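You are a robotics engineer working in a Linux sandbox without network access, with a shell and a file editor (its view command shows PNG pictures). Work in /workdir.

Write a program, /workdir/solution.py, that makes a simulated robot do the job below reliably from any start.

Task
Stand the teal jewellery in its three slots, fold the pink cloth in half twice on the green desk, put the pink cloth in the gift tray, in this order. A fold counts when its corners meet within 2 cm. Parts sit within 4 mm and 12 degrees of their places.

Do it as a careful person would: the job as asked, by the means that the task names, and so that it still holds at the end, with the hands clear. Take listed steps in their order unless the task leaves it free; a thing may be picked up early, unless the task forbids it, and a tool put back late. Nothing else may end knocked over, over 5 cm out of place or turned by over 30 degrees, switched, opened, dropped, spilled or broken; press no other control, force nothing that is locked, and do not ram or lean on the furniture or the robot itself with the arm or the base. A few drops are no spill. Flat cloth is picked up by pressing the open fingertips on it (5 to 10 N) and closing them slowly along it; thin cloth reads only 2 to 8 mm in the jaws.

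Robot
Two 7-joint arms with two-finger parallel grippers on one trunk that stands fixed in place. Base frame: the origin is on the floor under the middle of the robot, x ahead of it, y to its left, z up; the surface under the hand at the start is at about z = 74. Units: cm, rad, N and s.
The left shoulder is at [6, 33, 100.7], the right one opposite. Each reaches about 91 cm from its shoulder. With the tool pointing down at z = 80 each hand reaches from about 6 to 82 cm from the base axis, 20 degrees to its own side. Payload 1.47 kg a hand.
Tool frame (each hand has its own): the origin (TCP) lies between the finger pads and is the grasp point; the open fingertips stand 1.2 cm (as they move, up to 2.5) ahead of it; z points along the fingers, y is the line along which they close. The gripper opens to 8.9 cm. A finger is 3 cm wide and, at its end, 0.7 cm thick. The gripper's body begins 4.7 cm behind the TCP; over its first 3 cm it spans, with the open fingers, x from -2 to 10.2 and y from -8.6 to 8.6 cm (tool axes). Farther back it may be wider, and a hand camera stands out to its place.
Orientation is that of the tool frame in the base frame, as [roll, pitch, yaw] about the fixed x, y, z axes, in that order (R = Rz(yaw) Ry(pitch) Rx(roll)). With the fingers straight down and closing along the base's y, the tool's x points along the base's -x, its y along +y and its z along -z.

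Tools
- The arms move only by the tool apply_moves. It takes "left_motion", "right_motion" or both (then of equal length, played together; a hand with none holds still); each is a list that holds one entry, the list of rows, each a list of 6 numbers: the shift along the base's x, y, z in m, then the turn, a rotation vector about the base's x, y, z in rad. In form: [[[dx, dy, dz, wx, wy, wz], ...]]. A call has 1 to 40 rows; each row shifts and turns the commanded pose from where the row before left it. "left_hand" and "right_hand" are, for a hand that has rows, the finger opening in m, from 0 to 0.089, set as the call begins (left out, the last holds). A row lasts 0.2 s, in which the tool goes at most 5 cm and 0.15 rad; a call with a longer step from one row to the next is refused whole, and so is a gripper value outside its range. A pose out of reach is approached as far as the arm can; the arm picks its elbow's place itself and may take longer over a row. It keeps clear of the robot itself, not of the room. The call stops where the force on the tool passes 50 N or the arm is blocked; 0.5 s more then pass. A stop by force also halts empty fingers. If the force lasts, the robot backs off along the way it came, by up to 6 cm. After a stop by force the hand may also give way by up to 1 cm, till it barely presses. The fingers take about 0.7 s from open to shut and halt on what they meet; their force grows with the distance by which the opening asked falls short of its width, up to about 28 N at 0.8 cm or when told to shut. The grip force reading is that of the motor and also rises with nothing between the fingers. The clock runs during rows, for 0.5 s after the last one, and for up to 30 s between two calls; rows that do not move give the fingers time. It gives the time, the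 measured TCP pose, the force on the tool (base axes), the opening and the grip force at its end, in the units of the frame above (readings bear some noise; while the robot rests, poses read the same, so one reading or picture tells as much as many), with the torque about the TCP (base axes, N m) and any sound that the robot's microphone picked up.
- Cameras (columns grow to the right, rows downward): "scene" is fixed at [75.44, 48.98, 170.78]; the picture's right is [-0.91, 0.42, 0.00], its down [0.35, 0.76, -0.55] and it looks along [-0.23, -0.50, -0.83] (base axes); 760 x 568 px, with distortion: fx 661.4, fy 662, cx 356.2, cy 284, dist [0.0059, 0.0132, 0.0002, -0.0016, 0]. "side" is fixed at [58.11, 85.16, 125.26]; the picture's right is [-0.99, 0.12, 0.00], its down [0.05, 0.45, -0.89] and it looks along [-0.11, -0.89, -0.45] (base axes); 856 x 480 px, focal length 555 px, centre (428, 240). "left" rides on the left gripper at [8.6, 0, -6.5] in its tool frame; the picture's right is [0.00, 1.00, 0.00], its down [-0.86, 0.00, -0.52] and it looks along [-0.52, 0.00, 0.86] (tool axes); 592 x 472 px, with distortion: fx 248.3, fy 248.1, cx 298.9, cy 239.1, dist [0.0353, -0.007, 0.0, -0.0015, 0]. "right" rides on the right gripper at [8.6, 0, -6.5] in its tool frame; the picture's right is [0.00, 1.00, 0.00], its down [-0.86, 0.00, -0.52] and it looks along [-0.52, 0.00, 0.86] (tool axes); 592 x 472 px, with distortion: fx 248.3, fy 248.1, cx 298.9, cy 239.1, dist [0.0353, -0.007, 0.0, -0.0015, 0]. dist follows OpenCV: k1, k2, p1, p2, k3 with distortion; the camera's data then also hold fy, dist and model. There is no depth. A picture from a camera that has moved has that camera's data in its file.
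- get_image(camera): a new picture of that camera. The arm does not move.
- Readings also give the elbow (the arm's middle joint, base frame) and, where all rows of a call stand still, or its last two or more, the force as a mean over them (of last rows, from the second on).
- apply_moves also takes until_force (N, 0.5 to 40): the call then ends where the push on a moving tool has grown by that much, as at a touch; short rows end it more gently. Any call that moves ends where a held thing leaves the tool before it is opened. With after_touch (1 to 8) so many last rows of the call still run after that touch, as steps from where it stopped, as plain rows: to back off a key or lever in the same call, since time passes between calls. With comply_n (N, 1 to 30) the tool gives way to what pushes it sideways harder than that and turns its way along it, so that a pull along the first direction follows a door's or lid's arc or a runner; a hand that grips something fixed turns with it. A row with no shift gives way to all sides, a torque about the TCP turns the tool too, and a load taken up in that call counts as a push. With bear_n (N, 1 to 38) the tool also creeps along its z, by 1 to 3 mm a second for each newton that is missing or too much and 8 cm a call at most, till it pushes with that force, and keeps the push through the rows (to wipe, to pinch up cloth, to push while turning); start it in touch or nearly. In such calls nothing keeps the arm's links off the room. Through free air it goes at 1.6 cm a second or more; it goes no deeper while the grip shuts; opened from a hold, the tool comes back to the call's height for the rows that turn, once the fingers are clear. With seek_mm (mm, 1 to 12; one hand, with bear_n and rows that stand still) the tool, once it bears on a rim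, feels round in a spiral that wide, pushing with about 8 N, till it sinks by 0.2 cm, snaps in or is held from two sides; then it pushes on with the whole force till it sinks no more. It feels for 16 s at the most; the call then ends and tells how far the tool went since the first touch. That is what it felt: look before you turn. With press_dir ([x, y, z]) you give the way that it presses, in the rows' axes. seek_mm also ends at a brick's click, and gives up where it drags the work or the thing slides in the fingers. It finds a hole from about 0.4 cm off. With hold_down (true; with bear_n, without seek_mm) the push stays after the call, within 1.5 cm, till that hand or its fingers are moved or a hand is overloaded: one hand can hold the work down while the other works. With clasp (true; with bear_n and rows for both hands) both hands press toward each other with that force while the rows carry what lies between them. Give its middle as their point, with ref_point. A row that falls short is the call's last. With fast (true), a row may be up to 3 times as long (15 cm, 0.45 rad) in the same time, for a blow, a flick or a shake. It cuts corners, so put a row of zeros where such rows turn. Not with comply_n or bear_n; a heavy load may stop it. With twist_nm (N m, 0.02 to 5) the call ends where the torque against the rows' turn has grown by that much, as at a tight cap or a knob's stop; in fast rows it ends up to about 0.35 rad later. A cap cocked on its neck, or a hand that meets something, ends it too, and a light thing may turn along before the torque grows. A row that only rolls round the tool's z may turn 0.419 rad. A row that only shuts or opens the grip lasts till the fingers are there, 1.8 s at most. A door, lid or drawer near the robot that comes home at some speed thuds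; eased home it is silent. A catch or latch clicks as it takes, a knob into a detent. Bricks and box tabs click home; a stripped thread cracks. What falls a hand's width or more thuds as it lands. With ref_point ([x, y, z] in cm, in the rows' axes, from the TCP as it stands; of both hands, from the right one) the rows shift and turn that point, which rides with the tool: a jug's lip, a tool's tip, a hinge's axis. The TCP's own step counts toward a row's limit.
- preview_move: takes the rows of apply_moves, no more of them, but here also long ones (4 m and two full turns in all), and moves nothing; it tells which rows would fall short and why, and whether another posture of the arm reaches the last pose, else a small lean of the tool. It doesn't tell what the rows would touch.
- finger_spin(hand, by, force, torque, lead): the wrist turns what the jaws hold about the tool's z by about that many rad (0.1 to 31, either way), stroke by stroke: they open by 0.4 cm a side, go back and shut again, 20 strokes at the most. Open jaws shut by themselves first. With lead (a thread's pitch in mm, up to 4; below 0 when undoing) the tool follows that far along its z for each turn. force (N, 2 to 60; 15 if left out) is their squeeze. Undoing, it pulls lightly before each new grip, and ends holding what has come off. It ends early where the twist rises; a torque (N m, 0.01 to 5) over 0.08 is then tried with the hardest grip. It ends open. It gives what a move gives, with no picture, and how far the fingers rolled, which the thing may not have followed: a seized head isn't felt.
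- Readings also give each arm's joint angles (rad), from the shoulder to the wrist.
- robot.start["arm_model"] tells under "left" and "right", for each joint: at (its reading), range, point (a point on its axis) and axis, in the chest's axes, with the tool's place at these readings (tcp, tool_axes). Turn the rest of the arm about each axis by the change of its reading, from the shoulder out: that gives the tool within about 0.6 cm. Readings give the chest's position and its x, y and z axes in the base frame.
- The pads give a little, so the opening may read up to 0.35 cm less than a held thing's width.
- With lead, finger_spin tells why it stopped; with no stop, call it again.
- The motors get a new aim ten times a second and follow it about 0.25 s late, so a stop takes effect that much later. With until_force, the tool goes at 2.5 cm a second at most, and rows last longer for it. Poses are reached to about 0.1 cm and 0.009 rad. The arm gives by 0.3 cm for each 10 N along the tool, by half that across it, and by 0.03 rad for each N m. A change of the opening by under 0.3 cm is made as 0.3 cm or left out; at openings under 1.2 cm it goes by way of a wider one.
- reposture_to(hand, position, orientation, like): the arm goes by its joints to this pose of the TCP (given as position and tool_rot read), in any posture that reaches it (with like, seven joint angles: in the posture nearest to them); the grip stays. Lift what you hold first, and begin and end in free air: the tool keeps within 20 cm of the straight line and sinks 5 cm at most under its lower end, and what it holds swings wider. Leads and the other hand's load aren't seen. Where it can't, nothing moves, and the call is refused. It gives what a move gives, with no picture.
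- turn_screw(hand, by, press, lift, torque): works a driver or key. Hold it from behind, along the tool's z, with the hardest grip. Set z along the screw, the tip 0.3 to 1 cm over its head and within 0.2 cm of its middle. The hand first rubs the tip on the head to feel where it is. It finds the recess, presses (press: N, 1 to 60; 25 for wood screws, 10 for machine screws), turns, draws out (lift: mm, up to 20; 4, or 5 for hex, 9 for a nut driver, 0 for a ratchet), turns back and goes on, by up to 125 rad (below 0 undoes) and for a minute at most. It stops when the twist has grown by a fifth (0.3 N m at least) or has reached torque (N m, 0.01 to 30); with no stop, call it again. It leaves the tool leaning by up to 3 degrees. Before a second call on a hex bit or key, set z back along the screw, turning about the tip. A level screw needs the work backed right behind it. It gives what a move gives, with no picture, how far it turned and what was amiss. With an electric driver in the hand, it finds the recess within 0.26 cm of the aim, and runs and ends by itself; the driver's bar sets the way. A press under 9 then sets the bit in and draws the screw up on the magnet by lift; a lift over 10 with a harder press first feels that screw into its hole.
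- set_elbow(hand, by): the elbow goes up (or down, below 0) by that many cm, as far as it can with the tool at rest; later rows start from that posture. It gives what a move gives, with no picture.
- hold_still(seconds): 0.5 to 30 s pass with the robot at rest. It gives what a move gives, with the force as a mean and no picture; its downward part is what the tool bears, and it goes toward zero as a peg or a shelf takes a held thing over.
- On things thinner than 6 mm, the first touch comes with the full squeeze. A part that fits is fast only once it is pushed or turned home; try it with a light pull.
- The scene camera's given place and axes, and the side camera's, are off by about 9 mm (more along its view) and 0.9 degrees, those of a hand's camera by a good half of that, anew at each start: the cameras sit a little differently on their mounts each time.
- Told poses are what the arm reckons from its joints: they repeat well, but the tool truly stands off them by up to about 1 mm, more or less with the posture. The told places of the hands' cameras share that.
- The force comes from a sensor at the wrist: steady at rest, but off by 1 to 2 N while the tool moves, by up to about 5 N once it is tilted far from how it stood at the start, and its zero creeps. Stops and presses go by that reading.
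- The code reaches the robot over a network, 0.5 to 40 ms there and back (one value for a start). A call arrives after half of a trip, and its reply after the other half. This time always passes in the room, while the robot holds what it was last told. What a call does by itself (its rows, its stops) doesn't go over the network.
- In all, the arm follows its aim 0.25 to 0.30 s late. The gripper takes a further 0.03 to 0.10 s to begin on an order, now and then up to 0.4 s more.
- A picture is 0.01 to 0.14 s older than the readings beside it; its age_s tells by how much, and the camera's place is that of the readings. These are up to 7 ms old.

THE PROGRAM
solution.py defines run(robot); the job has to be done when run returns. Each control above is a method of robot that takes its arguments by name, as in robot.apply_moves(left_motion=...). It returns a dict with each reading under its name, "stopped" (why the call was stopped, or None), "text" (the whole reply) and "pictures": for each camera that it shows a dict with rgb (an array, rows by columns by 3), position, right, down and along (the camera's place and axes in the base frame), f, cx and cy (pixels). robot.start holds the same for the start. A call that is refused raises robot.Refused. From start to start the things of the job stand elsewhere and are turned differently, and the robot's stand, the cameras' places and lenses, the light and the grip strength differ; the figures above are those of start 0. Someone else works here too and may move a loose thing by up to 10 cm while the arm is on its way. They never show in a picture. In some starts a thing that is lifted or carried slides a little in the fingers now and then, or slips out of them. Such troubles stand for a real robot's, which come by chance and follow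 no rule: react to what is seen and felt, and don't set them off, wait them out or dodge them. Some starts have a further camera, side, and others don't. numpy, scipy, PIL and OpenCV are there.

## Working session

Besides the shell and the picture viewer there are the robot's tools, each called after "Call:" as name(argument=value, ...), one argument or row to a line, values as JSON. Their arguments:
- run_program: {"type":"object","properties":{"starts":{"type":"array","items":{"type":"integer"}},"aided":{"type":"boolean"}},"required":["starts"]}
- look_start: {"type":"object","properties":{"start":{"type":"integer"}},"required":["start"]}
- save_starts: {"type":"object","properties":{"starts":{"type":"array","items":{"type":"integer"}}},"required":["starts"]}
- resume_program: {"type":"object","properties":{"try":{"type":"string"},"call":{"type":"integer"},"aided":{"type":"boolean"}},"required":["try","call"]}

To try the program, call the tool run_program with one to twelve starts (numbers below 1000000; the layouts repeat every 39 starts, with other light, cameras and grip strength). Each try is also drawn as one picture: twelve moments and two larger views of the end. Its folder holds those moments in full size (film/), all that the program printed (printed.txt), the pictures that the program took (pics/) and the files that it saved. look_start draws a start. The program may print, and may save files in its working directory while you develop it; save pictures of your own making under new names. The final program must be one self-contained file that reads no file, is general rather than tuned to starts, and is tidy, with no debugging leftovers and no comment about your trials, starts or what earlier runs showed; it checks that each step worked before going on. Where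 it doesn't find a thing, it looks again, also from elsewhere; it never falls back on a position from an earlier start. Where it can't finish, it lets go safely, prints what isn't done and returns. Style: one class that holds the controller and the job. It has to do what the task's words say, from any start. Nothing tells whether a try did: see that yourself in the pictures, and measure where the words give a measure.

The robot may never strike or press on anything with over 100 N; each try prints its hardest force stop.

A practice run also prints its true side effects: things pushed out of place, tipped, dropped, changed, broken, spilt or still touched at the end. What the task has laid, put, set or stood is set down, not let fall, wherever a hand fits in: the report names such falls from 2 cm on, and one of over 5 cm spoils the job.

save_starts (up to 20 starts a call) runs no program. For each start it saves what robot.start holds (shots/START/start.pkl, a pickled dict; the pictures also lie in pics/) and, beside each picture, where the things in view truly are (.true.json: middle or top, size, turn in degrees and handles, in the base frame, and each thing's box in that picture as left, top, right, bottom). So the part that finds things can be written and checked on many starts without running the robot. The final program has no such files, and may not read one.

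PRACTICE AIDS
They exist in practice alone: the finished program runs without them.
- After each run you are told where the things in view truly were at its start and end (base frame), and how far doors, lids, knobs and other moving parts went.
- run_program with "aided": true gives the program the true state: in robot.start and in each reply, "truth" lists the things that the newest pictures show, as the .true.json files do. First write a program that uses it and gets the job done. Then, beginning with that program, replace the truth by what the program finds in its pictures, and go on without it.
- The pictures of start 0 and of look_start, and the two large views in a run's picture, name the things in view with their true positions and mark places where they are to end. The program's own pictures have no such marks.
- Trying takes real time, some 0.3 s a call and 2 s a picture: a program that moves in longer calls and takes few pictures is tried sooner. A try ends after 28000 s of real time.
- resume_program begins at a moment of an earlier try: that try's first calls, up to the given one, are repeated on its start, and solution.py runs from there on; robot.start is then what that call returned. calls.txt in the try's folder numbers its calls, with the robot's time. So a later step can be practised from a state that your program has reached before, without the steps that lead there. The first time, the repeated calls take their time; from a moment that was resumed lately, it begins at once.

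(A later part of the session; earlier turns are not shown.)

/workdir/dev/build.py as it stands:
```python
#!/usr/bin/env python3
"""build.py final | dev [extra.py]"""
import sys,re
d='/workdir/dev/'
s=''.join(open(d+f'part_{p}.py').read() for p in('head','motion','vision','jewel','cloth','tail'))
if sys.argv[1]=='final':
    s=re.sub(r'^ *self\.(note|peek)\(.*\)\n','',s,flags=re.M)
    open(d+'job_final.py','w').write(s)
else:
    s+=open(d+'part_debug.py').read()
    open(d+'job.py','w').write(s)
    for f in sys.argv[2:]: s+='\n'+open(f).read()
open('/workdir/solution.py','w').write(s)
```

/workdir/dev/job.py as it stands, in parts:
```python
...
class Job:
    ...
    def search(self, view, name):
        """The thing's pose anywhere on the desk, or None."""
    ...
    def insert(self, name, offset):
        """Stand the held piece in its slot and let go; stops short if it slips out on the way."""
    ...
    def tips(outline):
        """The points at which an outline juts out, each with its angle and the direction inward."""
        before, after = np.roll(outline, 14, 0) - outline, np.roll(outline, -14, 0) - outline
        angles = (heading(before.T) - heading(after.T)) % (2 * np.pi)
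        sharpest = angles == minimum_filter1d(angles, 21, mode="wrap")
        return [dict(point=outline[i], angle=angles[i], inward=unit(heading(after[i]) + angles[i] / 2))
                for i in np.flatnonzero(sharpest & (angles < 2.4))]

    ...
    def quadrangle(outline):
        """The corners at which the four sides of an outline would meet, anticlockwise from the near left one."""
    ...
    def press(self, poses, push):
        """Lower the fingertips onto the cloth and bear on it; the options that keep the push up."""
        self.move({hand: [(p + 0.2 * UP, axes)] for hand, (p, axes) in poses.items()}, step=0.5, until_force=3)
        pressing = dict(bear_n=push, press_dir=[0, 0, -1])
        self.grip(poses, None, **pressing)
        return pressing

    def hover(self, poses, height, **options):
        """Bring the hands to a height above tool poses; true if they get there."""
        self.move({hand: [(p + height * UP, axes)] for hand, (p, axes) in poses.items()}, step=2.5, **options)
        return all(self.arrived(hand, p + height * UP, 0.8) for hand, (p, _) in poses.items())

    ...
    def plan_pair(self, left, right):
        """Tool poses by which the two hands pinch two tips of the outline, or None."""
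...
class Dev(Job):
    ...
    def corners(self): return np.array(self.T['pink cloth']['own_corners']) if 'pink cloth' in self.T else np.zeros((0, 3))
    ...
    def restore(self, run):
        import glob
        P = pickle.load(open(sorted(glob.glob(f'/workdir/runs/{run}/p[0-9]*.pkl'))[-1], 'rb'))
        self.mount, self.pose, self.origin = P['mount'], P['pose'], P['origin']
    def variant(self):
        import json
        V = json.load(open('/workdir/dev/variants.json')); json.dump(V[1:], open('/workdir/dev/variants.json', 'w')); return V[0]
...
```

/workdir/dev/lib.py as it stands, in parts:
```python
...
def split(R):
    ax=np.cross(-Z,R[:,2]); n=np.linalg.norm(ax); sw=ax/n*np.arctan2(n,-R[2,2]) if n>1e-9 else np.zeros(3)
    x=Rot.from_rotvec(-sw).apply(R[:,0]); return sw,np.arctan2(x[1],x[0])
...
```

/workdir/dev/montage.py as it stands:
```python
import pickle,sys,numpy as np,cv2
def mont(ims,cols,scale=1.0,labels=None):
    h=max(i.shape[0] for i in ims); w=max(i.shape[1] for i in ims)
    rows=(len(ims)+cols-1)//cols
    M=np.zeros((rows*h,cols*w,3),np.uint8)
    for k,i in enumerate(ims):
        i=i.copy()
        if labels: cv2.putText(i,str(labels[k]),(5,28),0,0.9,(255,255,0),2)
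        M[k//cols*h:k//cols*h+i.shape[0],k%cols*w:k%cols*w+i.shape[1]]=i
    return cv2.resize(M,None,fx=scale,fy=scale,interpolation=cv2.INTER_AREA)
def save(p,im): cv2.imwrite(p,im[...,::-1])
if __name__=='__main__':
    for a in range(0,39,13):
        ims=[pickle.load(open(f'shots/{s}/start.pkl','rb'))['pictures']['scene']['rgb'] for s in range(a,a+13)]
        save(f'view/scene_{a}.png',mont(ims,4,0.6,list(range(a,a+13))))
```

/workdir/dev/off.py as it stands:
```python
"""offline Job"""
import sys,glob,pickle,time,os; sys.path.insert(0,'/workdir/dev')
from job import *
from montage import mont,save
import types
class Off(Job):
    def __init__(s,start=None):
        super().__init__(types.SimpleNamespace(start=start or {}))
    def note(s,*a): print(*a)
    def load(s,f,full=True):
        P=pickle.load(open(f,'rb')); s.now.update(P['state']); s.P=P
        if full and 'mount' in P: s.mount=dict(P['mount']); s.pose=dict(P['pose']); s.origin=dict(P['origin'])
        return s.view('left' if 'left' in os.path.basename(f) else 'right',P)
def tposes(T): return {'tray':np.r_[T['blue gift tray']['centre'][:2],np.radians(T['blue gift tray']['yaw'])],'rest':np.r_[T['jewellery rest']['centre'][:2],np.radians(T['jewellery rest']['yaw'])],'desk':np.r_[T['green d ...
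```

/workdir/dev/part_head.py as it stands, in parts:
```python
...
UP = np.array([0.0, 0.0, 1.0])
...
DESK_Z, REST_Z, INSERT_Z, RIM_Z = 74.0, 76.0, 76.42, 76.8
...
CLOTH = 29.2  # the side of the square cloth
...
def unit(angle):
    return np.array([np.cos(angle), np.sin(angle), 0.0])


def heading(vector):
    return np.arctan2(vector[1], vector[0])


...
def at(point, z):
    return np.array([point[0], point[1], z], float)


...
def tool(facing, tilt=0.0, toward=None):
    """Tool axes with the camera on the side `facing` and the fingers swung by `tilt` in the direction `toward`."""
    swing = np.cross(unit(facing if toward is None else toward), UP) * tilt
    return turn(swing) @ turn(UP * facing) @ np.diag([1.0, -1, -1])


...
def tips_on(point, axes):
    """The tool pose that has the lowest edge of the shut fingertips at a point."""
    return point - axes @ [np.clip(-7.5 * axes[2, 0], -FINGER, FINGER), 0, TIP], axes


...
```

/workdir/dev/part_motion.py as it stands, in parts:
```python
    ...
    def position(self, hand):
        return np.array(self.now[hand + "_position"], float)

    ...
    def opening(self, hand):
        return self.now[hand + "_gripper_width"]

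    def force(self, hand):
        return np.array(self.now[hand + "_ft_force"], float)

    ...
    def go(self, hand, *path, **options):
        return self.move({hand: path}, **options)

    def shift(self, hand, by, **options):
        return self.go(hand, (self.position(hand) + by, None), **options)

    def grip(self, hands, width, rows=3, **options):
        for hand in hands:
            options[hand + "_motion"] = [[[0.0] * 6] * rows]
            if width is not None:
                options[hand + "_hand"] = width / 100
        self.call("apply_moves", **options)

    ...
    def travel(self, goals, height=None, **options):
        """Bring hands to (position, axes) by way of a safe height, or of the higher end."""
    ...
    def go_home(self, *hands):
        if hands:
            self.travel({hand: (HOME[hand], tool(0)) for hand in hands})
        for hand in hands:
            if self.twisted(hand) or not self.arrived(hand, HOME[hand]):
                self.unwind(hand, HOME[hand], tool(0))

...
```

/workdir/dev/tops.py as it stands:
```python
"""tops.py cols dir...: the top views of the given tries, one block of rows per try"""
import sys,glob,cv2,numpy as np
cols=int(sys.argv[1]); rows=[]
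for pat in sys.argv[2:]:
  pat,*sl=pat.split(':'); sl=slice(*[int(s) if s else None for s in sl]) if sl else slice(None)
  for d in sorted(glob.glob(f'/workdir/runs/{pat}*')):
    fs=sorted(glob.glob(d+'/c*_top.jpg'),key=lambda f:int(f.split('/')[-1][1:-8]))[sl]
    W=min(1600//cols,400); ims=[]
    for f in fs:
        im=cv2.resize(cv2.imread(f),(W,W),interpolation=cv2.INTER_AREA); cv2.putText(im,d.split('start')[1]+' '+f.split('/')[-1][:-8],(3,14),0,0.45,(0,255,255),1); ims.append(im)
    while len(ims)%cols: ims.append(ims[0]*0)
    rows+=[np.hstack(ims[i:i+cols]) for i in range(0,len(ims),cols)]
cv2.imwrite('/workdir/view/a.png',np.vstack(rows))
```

```bash
cd /workdir; for d in runs/059_*; do echo "== $d"; grep -E " R (F2|T|P|no)" $d/log.txt | sed -E "s/^ *[0-9.]+ //; s/'//g; s/\.0([,}])/\1/g" | cut -c1-140; done
```

```text
== runs/059_start200
#251 R F2 {s: 6.1, w: 4.7, f: 12, lean: 25, z: 1.2, brush: 4}
#259 R F2 up   along [-0.7  2.2 -0.4 -1.1] side [-3.1 -1.3  1.8  2.6] z [1.9 1.1 0.1 0.6] max 5.7 0.25 8.4
#262 R F2 hang along [ 0.9  2.2 -1.3 -1.7] side [-4.5 -1.4  2.5  3.3] z [1.4 0.3 0.1 0.6] max 8.2 0.2 8.2
#263 R F2 laid along [ 1.6  0.6 -1.3 -0.9] side [-5.2 -1.3  3.2  3.3] z [0.8 0.1 0.1 1.3] max 8.9
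#268 R F2 end  along [ 1.7  0.5 -1.4 -0.9] side [-5.  -1.3  3.1  3.3] z [0.8 0.1 0.3 1.5] max 8.7
== runs/059_start201
#125 R F2 {s: 6.1, w: 4.2, f: 12, lean: 40, z: 1.2, brush: 4}
#133 R F2 up   along [ 2.2  2.5 -2.5 -2.2] side [ 1.1 -0.  -1.  -0.1] z [0.3 1.3 1.3 1. ] max 5.1 0.24 27.6
#136 R F2 hang along [ 1.5  2.8 -2.6 -1.7] side [ 2.   0.3 -1.5 -0.8] z [0.1 0.7 1.3 0.8] max 5.7 0.24 27.9
#137 R F2 laid along [-0.7  0.4  0.3 -0.2] side [ 1.1 -0.1 -1.   0.1] z [0.1 0.1 0.1 0.2] max 2.3
#142 R F2 end  along [-0.7  0.4  0.3 -0.2] side [ 1.1 -0.1 -1.   0.1] z [0.1 0.1 0.1 0.2] max 2.3
#142 R T {inset: 0, w: 4, f: 11, lean: 15, z: 2, brush: 0}
#153 R T hang along [-0.9  0.1  0.9 -0.1] side [ 1.1 -0.1 -1.1  0. ] z [0.1 0.1 0.1 0.2] max 2.8 0.0 19.9
#154 R T laid along [-0.9  0.1  0.9 -0.1] side [ 1.1 -0.1 -1.1  0. ] z [0.1 0.1 0.1 0.2] max 2.8
#159 R T end  along [-0.9  0.1  0.9 -0.1] side [ 1.1 -0.1 -1.1  0. ] z [0.1 0.1 0.1 0.2] max 2.8
#159 R T {inset: 1, w: 4, f: 11, lean: 15, z: 1.2, brush: 3}
#170 R T hang along [-0.4  2.2 -2.1  0.2] side [ 0.9 -2.  -0.3  1.5] z [0.1 0.1 5.6 0.2] max 4.6 0.19 28.2
#171 R T laid along [-3.9  5.6  2.5 -4.3] side [ 0.8 -2.2 -1.3  2.8] z [0.1 0.  0.5 0.2] max 11.0
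#176 R T end  along [-3.9  5.6  2.5 -4.3] side [ 0.8 -2.2 -1.3  2.8] z [0.1 0.  0.6 0.2] max 11.0
#278 R F2 {s: 4.8, w: 4.7, f: 8, lean: 40, z: 2, brush: 4}
#286 R F2 up   along [-6.1 -0.   0.8  5.4] side [ 2.7 -3.4 -2.4  3. ] z [0.2 1.2 1.  0.1] max 11.5 0.19 5.9
#289 R F2 hang along [-3.8 -1.  -1.6  6.4] side [ 6.8 -4.5 -3.5  1.2] z [0.2 0.4 0.3 0.1] max 11.6 0.19 6.1
#290 R F2 laid along [-4.7  0.3 -0.1  4.4] side [ 8.8 -6.5 -2.9  0.6] z [0.3 0.4 0.5 0.1] max 16.1
== runs/059_start202
== runs/059_start203
#108 R F2 {s: 4.8, w: 4.7, f: 12, lean: 40, z: 2, brush: 0}
#116 R F2 up   along [ 2.4 -2.7 -3.8  4.2] side [-1.7 -0.1  1.8 -0. ] z [0.9 0.8 0.1 0.1] max 8.2 0.19 4.8
#119 R F2 hang along [ 1.3 -2.3 -3.7  4.8] side [-2.9 -1.6  3.5  1. ] z [0.1 0.4 0.1 0.7] max 8.9 0.19 5.8
#120 R F2 laid along [ 0.4 -0.4 -2.9  3. ] side [-3.9 -1.9  3.8  1.9] z [0.1 0.2 1.2 0.7] max 8.4
#125 R F2 end  along [ 0.4 -0.5 -2.9  3. ] side [-3.9 -1.7  3.8  1.9] z [0.1 0.2 1.2 0.7] max 8.4
== runs/059_start204
== runs/059_start205
#86 R F2 {s: 4.8, w: 4.7, f: 12, lean: 40, z: 1.2, brush: 0}
#94 R F2 up   along [-3.1 -0.8  1.2  2.6] side [ 0.6 -1.6 -1.1  2.2] z [0.1 1.  0.9 0.1] max 5.9 0.25 3.6
#97 R F2 hang along [-3.4  0.3  1.   2.2] side [ 1.6 -2.4 -1.   1.9] z [0.1 0.4 0.1 0.1] max 5.6 0.25 3.2
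#98 R F2 laid along [-2.7  0.4 -0.   2.4] side [ 1.7 -3.8 -0.8  2.8] z [0.1 0.1 0.1 0.1] max 6.9
#103 R F2 end  along [-2.7  0.4 -0.   2.4] side [ 1.7 -3.8 -0.8  2.8] z [0.1 0.1 0.1 0.1] max 6.9
#220 R F2 {s: 7.3, w: 4.2, f: 8, lean: 40, z: 1.2, brush: 0}
#228 R F2 up   along [-1.4  1.5  6.5 -6.6] side [-2.8 -1.8  1.4  3.2] z [3.  2.1 0.1 0.3] max 13.2 0.21 6.5
#231 R F2 hang along [-5.8 -1.2  5.6  1.5] side [-5.8 -2.2 -1.3  9.4] z [3.1 1.1 0.1 0.5] max 16.9 0.21 6.9
#232 R F2 laid along [ 0.7 -0.3  4.4 -4.8] side [-5.9 -4.4 -1.4 11.6] z [1.5 0.2 0.1 0.8] max 18.3
#237 R F2 end  along [ 0.7 -0.3  4.4 -4.8] side [-5.9 -4.3 -1.3 11.6] z [1.4 0.2 0.1 0.7] max 18.3
== runs/059_start206
#180 R F2 {s: 6.1, w: 4.2, f: 12, lean: 40, z: 2, brush: 4}
#188 R F2 up   along [ 3.4 -2.3 -2.4  1.3] side [-3.  -1.8 -0.1  4.9] z [3.  2.6 1.3 0.1] max 8.2 0.21 24.6
#191 R F2 hang along [ 3.3 -1.1 -1.7 -0.6] side [-3.6 -2.2 -0.2  5.8] z [1.8 1.9 0.5 0.1] max 10.2 0.21 25.2
#192 R F2 laid along [ 3.2 -0.4 -1.6 -1.1] side [-4.1 -2.3 -0.1  6.5] z [0.1 0.1 0.1 0.1] max 11.4
#197 R F2 end  along [ 3.2 -0.5 -1.6 -1.1] side [-4.1 -2.3 -0.2  6.5] z [0.1 0.1 0.1 0.1] max 11.4
== runs/059_start207
== runs/059_start208
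#96 R no reach
#136 R no reach
#156 R no reach
#176 R no reach
#212 R F2 {s: 6.1, w: 4.2, f: 8, lean: 40, z: 2, brush: 0}
#220 R F2 up   along [-3.2  3.5  1.6 -1.9] side [ 1.3  1.6 -2.  -0.8] z [0.1 0.1 1.2 1.1] max 6.7 0.21 22.5
#223 R F2 hang along [-3.5  4.7  0.3 -1.4] side [ 0.6  4.  -2.9 -1.7] z [0.1 0.1 0.6 0.9] max 8.9 0.21 22.1
#224 R F2 laid along [-2.2  2.4  0.5 -0.5] side [ 1.2  3.1 -2.8 -1.6] z [1.1 0.1 1.2 0.6] max 6.2
#229 R F2 end  along [-2.3  2.4  0.4 -0.6] side [ 1.2  3.1 -2.8 -1.6] z [1.1 0.1 1.  0.4] max 6.2
== runs/059_start209
#193 R F2 {s: 7.3, w: 4.2, f: 8, lean: 40, z: 1.2, brush: 4}
#201 R F2 up   along [ 0.4 -1.7  1.1  0.2] side [-1.4  0.2 -0.4  1.7] z [4.2 3.  2.9 1.7] max 3.1 0.23 27.2
#204 R F2 hang along [ 0.8 -1.9  0.9  0.3] side [-1.7  0.3 -0.4  1.8] z [3.1 2.5 1.8 0.8] max 3.4 0.23 27.5
#205 R F2 laid along [ 1.   0.   0.2 -1.3] side [-1.9 -0.9  0.2  2.5] z [0.1 0.6 0.1 0.1] max 5.0
#210 R F2 end  along [ 1.1  0.1  0.3 -1.3] side [-1.9 -0.9  0.2  2.5] z [0.1 0.6 0.1 0.1] max 5.0
== runs/059_start210
#268 R F2 {s: 6.1, w: 4.2, f: 8, lean: 40, z: 1.2, brush: 4}
#276 R F2 up   along [ 2.  -2.7 -6.3  7. ] side [-3.2 -1.7  1.4  3.5] z [2.7 2.4 0.1 0.2] max 13.5 0.19 27.8
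#279 R F2 hang along [-2.4 -5.2 -0.6  8.1] side [-2.9 -3.7  9.4 -2.9] z [0.9 1.2 0.8 0.1] max 15.1 0.19 28.1
#280 R F2 laid along [-0.1 -1.4 -5.7  7.4] side [-3.  -4.   8.6 -1.6] z [0.4 0.1 2.  0.1] max 16.6
#285 R F2 end  along [-0.2 -1.4 -5.7  7.4] side [-3.  -3.9  8.5 -1.6] z [0.3 0.1 2.2 0.1] max 16.5
== runs/059_start211
```

```bash
cd /workdir; python3 dev/tops.py 7 059_start202 059_start204 059_start207
```

```text
(no output)
```

View /workdir/view/a.png

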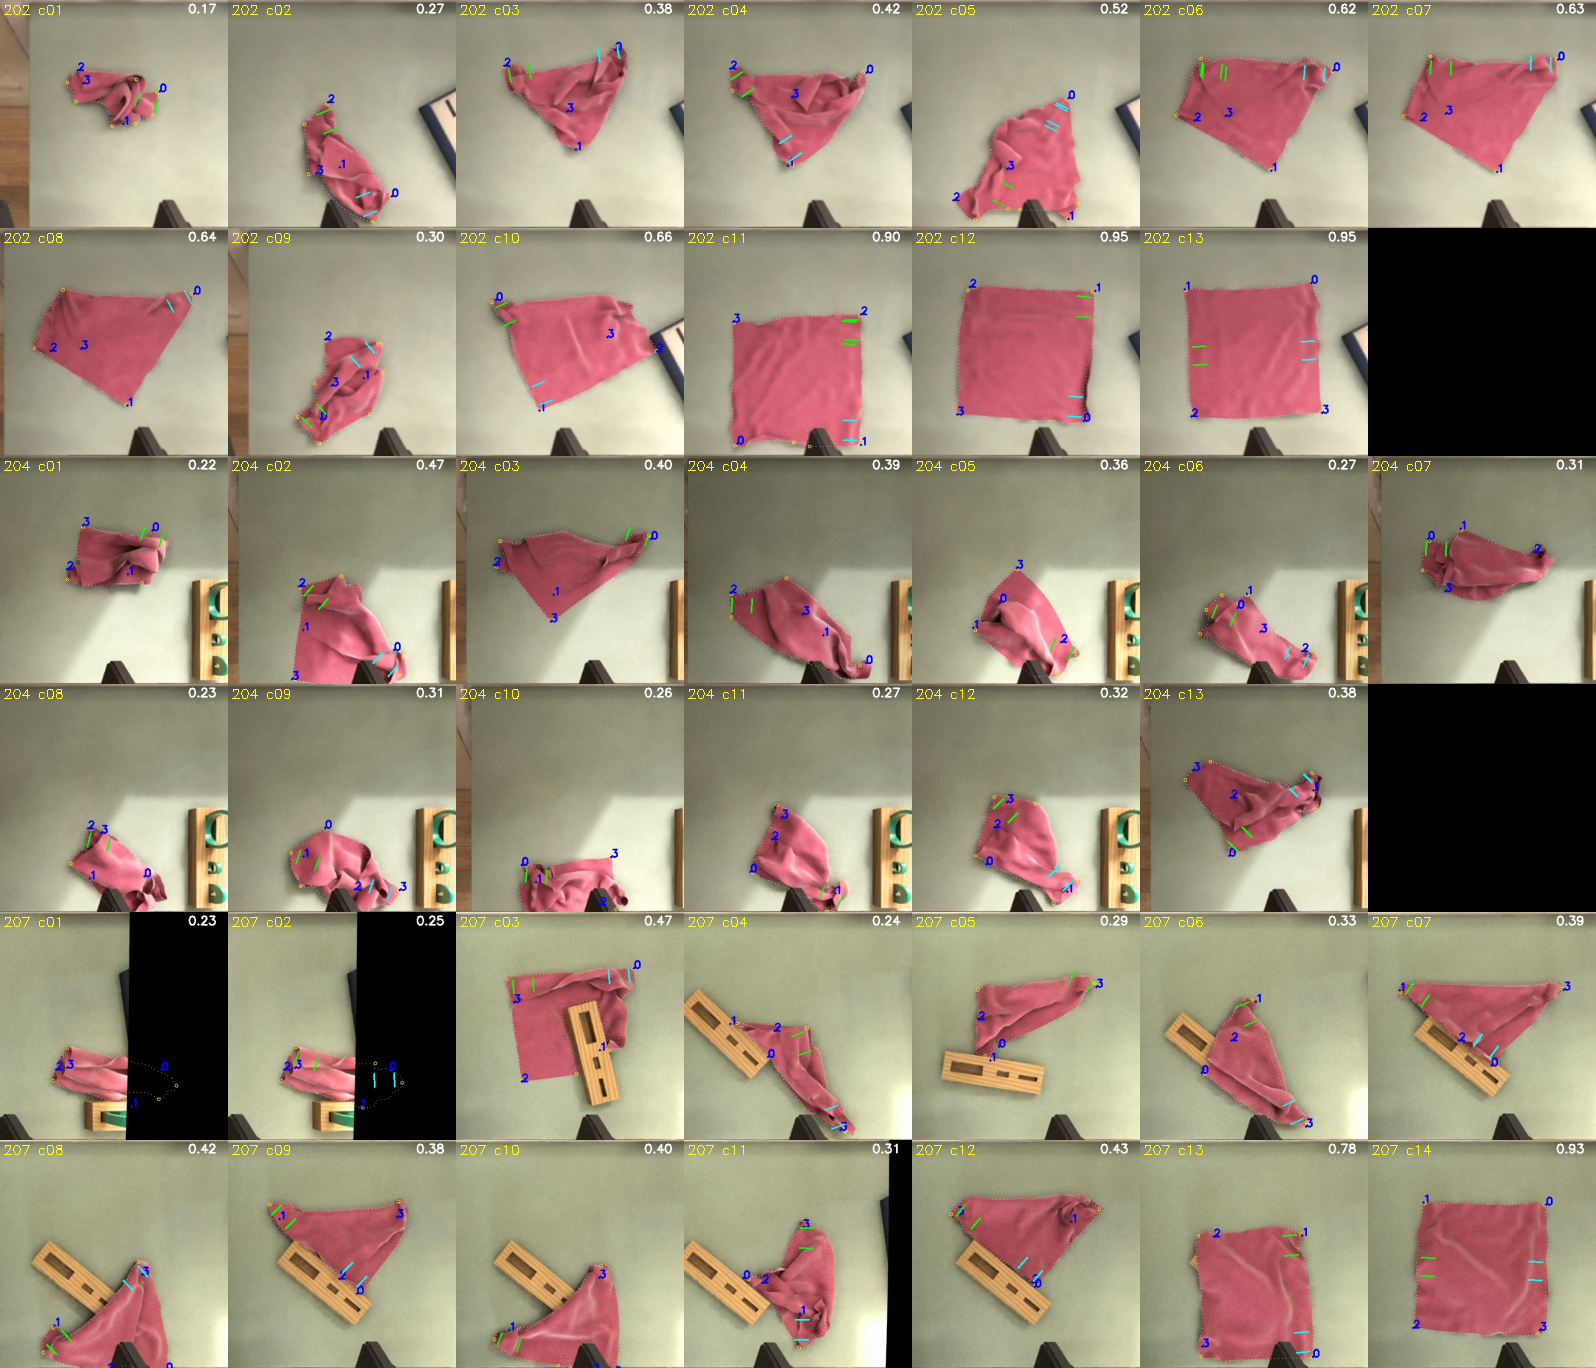

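```bash
cd /workdir; python3 dev/tops.py 7 059_start211 059_start200:3:10 059_start209:1:8 059_start206:1:8; grep -h "NEAT 0" runs/059_start{211,200}/log.txt | awk '{$1="";$3="";$4="";print}' | tail -32
```

```text
 #31   [ 5.29 12.35 -13.82 -13.85] [ 1.87 9.79 13.18 2.4 ]
 #51   [ 0.31 -2.15 -14.72 1.15] [2.1 5.91 0.8 3.31]
 #77   [ 3.02 1.11 -7.89 -7.85] [0.81 3.1 1.72 0.73]
 #103   [-0.43 -3.53 -4.36 -0.09] [1.4 0.44 0.39 0.83]
 #129   [ 0.05 -1.4 -0.47 0.37] [0.59 0.98 2.99 0.9 ]
 #149   [-0.04 -1.66 -0. -1.33] [0.28 0.73 2.18 0.51]
 #175   [ 0.27 -1.48 -1.13 -0.6 ] [0.92 2.28 1.38 0.76]
 #195   [ 0.28 -1.79 -1.82 -0.74] [2.3 1.01 0.53 0.25]
 #221   [-4.29 -1.24 -5.46 -0.32] [0.51 2.1 0.23 0.72]
 #242   [-1.83 -7.05 0.03 -1.74] [1.78 0.22 2.2 0.78]
 #263   [-14.34 -7.74 -14.24 -1.35] [2.68 0.3 1.5 3.22]
 #283   [ -7.23 -0.69 2.8 -11.07] [0.24 0.69 0.36 0.84]
 #303   [-0.64 -0.1 -0.61 -3.11] [0.3 0.55 1.32 0.61]
 #30   [-15.26 -14.78 -14.82 -19.61] [2.14 2.61 0.21 0.41]
 #51   [-16.21 1.45 -14.18 -9.86] [2.95 0.54 7.27 0.24]
 #71   [-26.21 -12.99 4.47 2.09] [0.29 0.22 2.15 5.08]
 #91   [-0.49 -4.21 -0.2 -4.69] [0.41 0.32 0.74 0.85]
 #111   [ 0.15 -0.38 -0.69 -1.02] [0.22 0.36 2.1 0.22]
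 #137   [-3.05 -1.13 -3.36 0.23] [0.46 0.55 0.37 0.5 ]
 #163   [-0.18 -1.04 -0.28 -0.3 ] [2.1 0.59 0.3 0.77]
 #189   [-4.13 -0.83 0.38 -0.56] [0.2 0.21 0.71 2.22]
 #209   [-0.14 -0.83 -0.08 0.02] [1.87 0.69 0.43 0.57]
 #235   [-0.16 -1.48 -0.56 -0.34] [0.64 1.66 1.45 0.43]
 #268   [-15.1 -12.68 -10.38 -14.66] [0.78 0.87 2.4 1.82]
```

View /workdir/view/a.png

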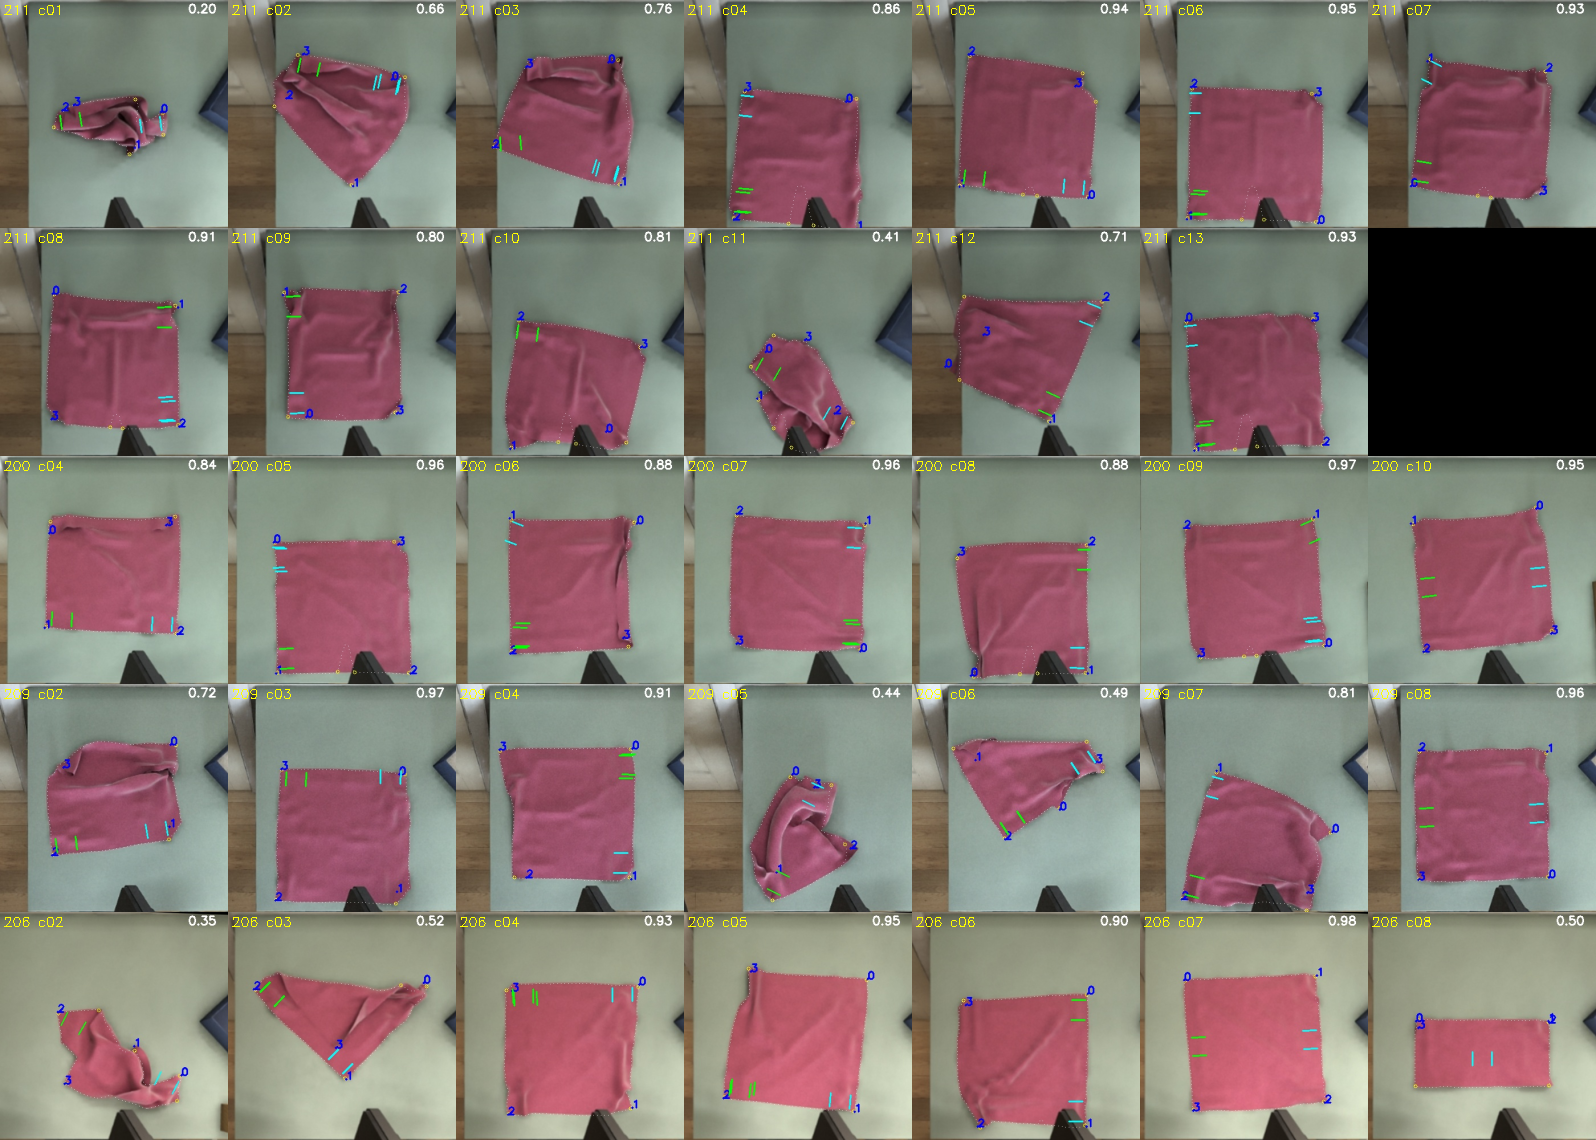

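```bash
cd /workdir; cat > dev/x12.py <<'EOF'
def MAIN(j):
    V = j.variant(); j.restore(V['run'])
    q = j.quadrangle(pickle.load(open(f"/workdir/runs/{V['run']}/{V['top']}_top.pkl", 'rb'))['outline'])
    j.go_home('left'); h = 'right'
    for v in V['ops']:
        C = j.corners(); order = np.argsort(C[:, 1]); R_, L_ = C[order[:2]].mean(0), C[order[2:]].mean(0)
        along = unit(heading(L_ - R_)); line = unit(heading(along) - np.pi / 2)
        p = at((L_ + R_) / 2 + v['y'] * along - (14.6 - v['s']) * line, DESK_Z); w = v['w']
        pose = tips_on(p, tool(heading(line))); poses = {h: pose}; out = []
        j.travel({h: (pose[0] + 4 * UP, pose[1])}, width=w); j.hover(poses, 1.2); pr = j.press(poses, v['f']); C0 = j.corners()
        def rel(tag):
            D = (j.corners() - C0) @ along * np.sign((p - C0) @ along); out.append(f"{tag} {np.round(D, 1)} w{j.opening(h)} F{j.force(h)[2]:.0f}")
        for k in range(v.get('n', 1) - 1, 0, -1):
            j.grip(poses, 1.2 + (w - 1.2) * (k - 1) / (v['n'] - 1), rows=1, **pr)
            if k in (v['n'] - 1, 1): rel(f'st{k}')
        j.grip(poses, 0, rows=1, **pr); rel('shut')
        j.go(h, (at(j.position(h), pose[0][2] + 2.5), None), step=0.8); rel('up')
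        if v.get('high'): j.go(h, (at(j.position(h), pose[0][2] + v['high']), None), step=1.5); rel('high')
        j.hover(poses, 1.0); pr = j.press(poses, 5); j.grip(poses, w + 0.5, rows=3, **pr); j.shift(h, 3 * UP); rel('open')
        print(v, *out, sep='\n   ')
EOF
python3 dev/build.py dev dev/x12.py; echo '[{"run":"041_start101","top":"c07","ops":[{"y":0,"s":7.3,"w":4.5,"f":8},{"y":4.86,"s":7.3,"w":4.5,"f":8,"n":5},{"y":-4.86,"s":7.3,"w":4.5,"f":20},{"y":-9.7,"s":7.3,"w":6.5,"f":8},{"y":0,"s":7.3,"w":4.5,"f":8,"high":6}]}]' > dev/variants.json
```

```text
(no output)
```

Call:
resume_program(
  try="041_start101",
  call=158,
  aided=true,
)

```text
start 101: the program ran to its end; ended at 371 s after 61 calls; force stops 0; side effects: none; picture: runs/060_start101/film.png
truly, at the start (base frame, cm): blue gift tray middle [60.0, -20.8, 75.4], turned 90.0 degrees; teal resin bangle middle [43.8, 19.0, 78.2], turned 95.0 degrees; teal resin ring middle [44.4, 11.6, 76.5], turned 95.0 degrees; teal resin pendant middle [44.8, 6.3, 76.7], turned 95.0 degrees; pink cloth middle [62.6, 13.8, 75.7], its own corners [[65.6, 4.0, 74.1], [57.4, 11.2, 74.2], [65.5, 25.7, 74.1], [63.1, 23.5, 76.5]], 22% lying open; green desk top [59.9, -6.2, 74.0], turned -90.0 degrees; gift tray top [63.7, -20.7, 74.4], turned 90.0 degrees; jewellery rest middle [44.2, 13.7, 75.0], turned -85.0 degrees
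truly, at the end (base frame, cm): blue gift tray middle [60.0, -20.8, 75.4], turned 90.0 degrees; teal resin bangle middle [42.4, -37.0, 78.2], turned 155.0 degrees; teal resin ring middle [49.0, -40.2, 76.5], turned 155.0 degrees; teal resin pendant middle [53.9, -42.5, 76.7], turned 154.0 degrees; pink cloth middle [48.0, 11.1, 74.5], its own corners [[51.5, -3.7, 74.2], [55.8, 24.5, 74.1], [56.5, 22.6, 74.1], [52.3, -3.3, 74.3]], 45% lying open; green desk top [59.9, -6.2, 74.0], turned -90.0 degrees; gift tray top [63.7, -20.7, 74.4], turned 90.0 degrees; pattern card middle [73.4, 14.3, 54.3], turned -90.0 degrees
{'y': 0, 's': 7.3, 'w': 4.5, 'f': 8}
   shut [1.1 0.4 1.2 1.5] w0.23 F6
   up [1.1 0.7 1.5 1.5] w0.23 F0
   open [-0.2 -0.1  0.5  0.2] w5.03 F1
{'y': 4.86, 's': 7.3, 'w': 4.5, 'f': 8, 'n': 5}
   st4 [0.3 0.1 0.1 0.3] w3.59 F8
   st1 [1.5 0.9 1.  1.5] w1.4 F6
   shut [1.6 1.  1.1 1.5] w1.09 F8
   up [1.9 1.3 3.  1.9] w0.27 F0
   open [ 0.7 -0.6  0.8  0.6] w4.95 F1
{'y': -4.86, 's': 7.3, 'w': 4.5, 'f': 20}
   shut [1.1 1.3 1.1 1.2] w0.66 F20
   up [1.1 2.1 1.8 1.4] w0.2 F0
   open [1.8 1.8 1.5 1.2] w4.99 F1
{'y': -9.7, 's': 7.3, 'w': 6.5, 'f': 8}
   shut [-0.7  0.2  0.1 -0.8] w0.82 F9
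   up [-0.8  0.2  0.1 -0.5] w0.7 F0
   open [-0.7  0.1  0.1 -0.3] w6.98 F1
{'y': 0, 's': 7.3, 'w': 4.5, 'f': 8, 'high': 6}
   shut [0.3 1.  1.  0.2] w1.13 F7
   up [0.2 1.  1.  0.1] w1.09 F0
   high [0.7 1.4 3.  0.9] w1.09 F0
   open [-1.9  0.9  1.3 -1.9] w4.95 F1
```

```bash
cd /workdir; grep -E "TOP 7|NEAT 1" runs/041_start101/log.txt | head -2 | cut -c1-200; cat > dev/t_pairs.py <<'EOF'
import sys; sys.path.insert(0,'/workdir/dev')
from off import *
import re
class O2(Off):
    def note(s,*a): pass
tot=dict(n=0,has=0,feas=0,chosen=0)
for d in sorted(glob.glob('/workdir/runs/'+sys.argv[1]+'*')):
    if '207' in d: continue
    log=open(d+'/log.txt').read(); row=[]
    for f in sorted(glob.glob(d+'/c*_top.pkl')):
        P=pickle.load(open(f,'rb')); o=P['outline']; C=P['corners']
        if o is None: continue
        a=cv2.contourArea(np.float32(o[:,:2]))/CLOTH**2
        if a>0.8: continue
        m=re.search(r'#%d pair (\S+) \[(.*?)\] \[(.*?)\]'%P['calls'],log)
        j=O2(); j.pose=P['pose']; T=j.tips(o)
        def which(p):
            D=np.linalg.norm(C[:,:2]-p[:2],axis=1); k=np.argsort(D)
            return k[0] if D[k[0]]<3 and D[k[1]]>4.5 else None
        good=[(l,r) for l,r in permutations(T,2) if which(l['point']) is not None and which(r['point']) is not None and (which(l['point'])-which(r['point']))%2]
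        feas=[g for g in good if j.plan_pair(*g)]
        ch=[which(np.array(m.group(k).split(),float)) for k in (2,3)] if m else None
        ok=bool(ch) and None not in ch and (ch[0]-ch[1])%2==1
        tot['n']+=1; tot['has']+=bool(good); tot['feas']+=bool(feas); tot['chosen']+=ok
        row.append(f"{f[-10:-8]}:{a:.2f}"+('+' if ok else 'F' if feas else 'I' if good else '-')+('' if m else '1'))
    print(d[-3:],*row)
print(tot)
EOF
python3 dev/t_pairs.py 059
```

```text
 293.2 #158 TOP 7 0.51 [[54.8, -3.2, 74.4], [55.1, 26.1, 74.1], [54.9, 26.3, 74.1], [55.4, -2.8, 74.5]] [29.3, 0.3, 29.1, 0.7, 29.5, 28.9]
 293.2 #158 NEAT 1 [ 0.24  0.65  0.17 -0.35] [0.29 0.45 0.53 0.29]
200 01:0.16I1 02:0.32- 03:0.34+ 11:0.50-1 12:0.29-1
201 01:0.26I 02:0.56F 03:0.57+ 06:0.51-1 07:0.26-1 08:0.26-1 09:0.23-1 10:0.27- 11:0.42I 12:0.58+ 14:0.49-1
202 01:0.17I1 02:0.27I 03:0.38- 04:0.42+ 05:0.52F 06:0.62F 07:0.63F 08:0.64F1 09:0.30- 10:0.66+
203 01:0.26I 02:0.58+ 03:0.74+ 05:0.50-1 06:0.27-1 07:0.37I 08:0.31- 09:0.32-1 10:0.34-1 11:0.30-1 12:0.49- 13:0.45+ 14:0.48-1
204 01:0.22I1 02:0.47F 03:0.40I1 04:0.39-1 05:0.36-1 06:0.27- 07:0.31I1 08:0.23-1 09:0.31I 10:0.26-1 11:0.27I1 12:0.32- 13:0.38I
205 01:0.25I 02:0.56+ 04:0.50-1 05:0.28-1 06:0.42I 07:0.49- 11:0.50-1 12:0.29- 13:0.52+
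206 01:0.15I1 02:0.35F 03:0.52+ 08:0.50-1 09:0.27-1 10:0.32I1 11:0.27-1 12:0.37I 13:0.31-
208 01:0.23I 02:0.55+ 10:0.51-1 11:0.27-1 12:0.29- 13:0.41I1 14:0.34I
209 01:0.21I 02:0.72+ 05:0.44- 06:0.49+ 09:0.50-1 10:0.27-1 11:0.30I1 12:0.31I1 13:0.35I
210 01:0.19I 02:0.51F 03:0.53+ 04:0.56F1 05:0.31- 06:0.45I 07:0.38I 08:0.51F1 09:0.24- 10:0.55+ 13:0.49-1 14:0.25-1
211 01:0.20I 02:0.66+ 03:0.76+ 11:0.41- 12:0.71+
{'n': 103, 'has': 58, 'feas': 29, 'chosen': np.int64(19)}
```

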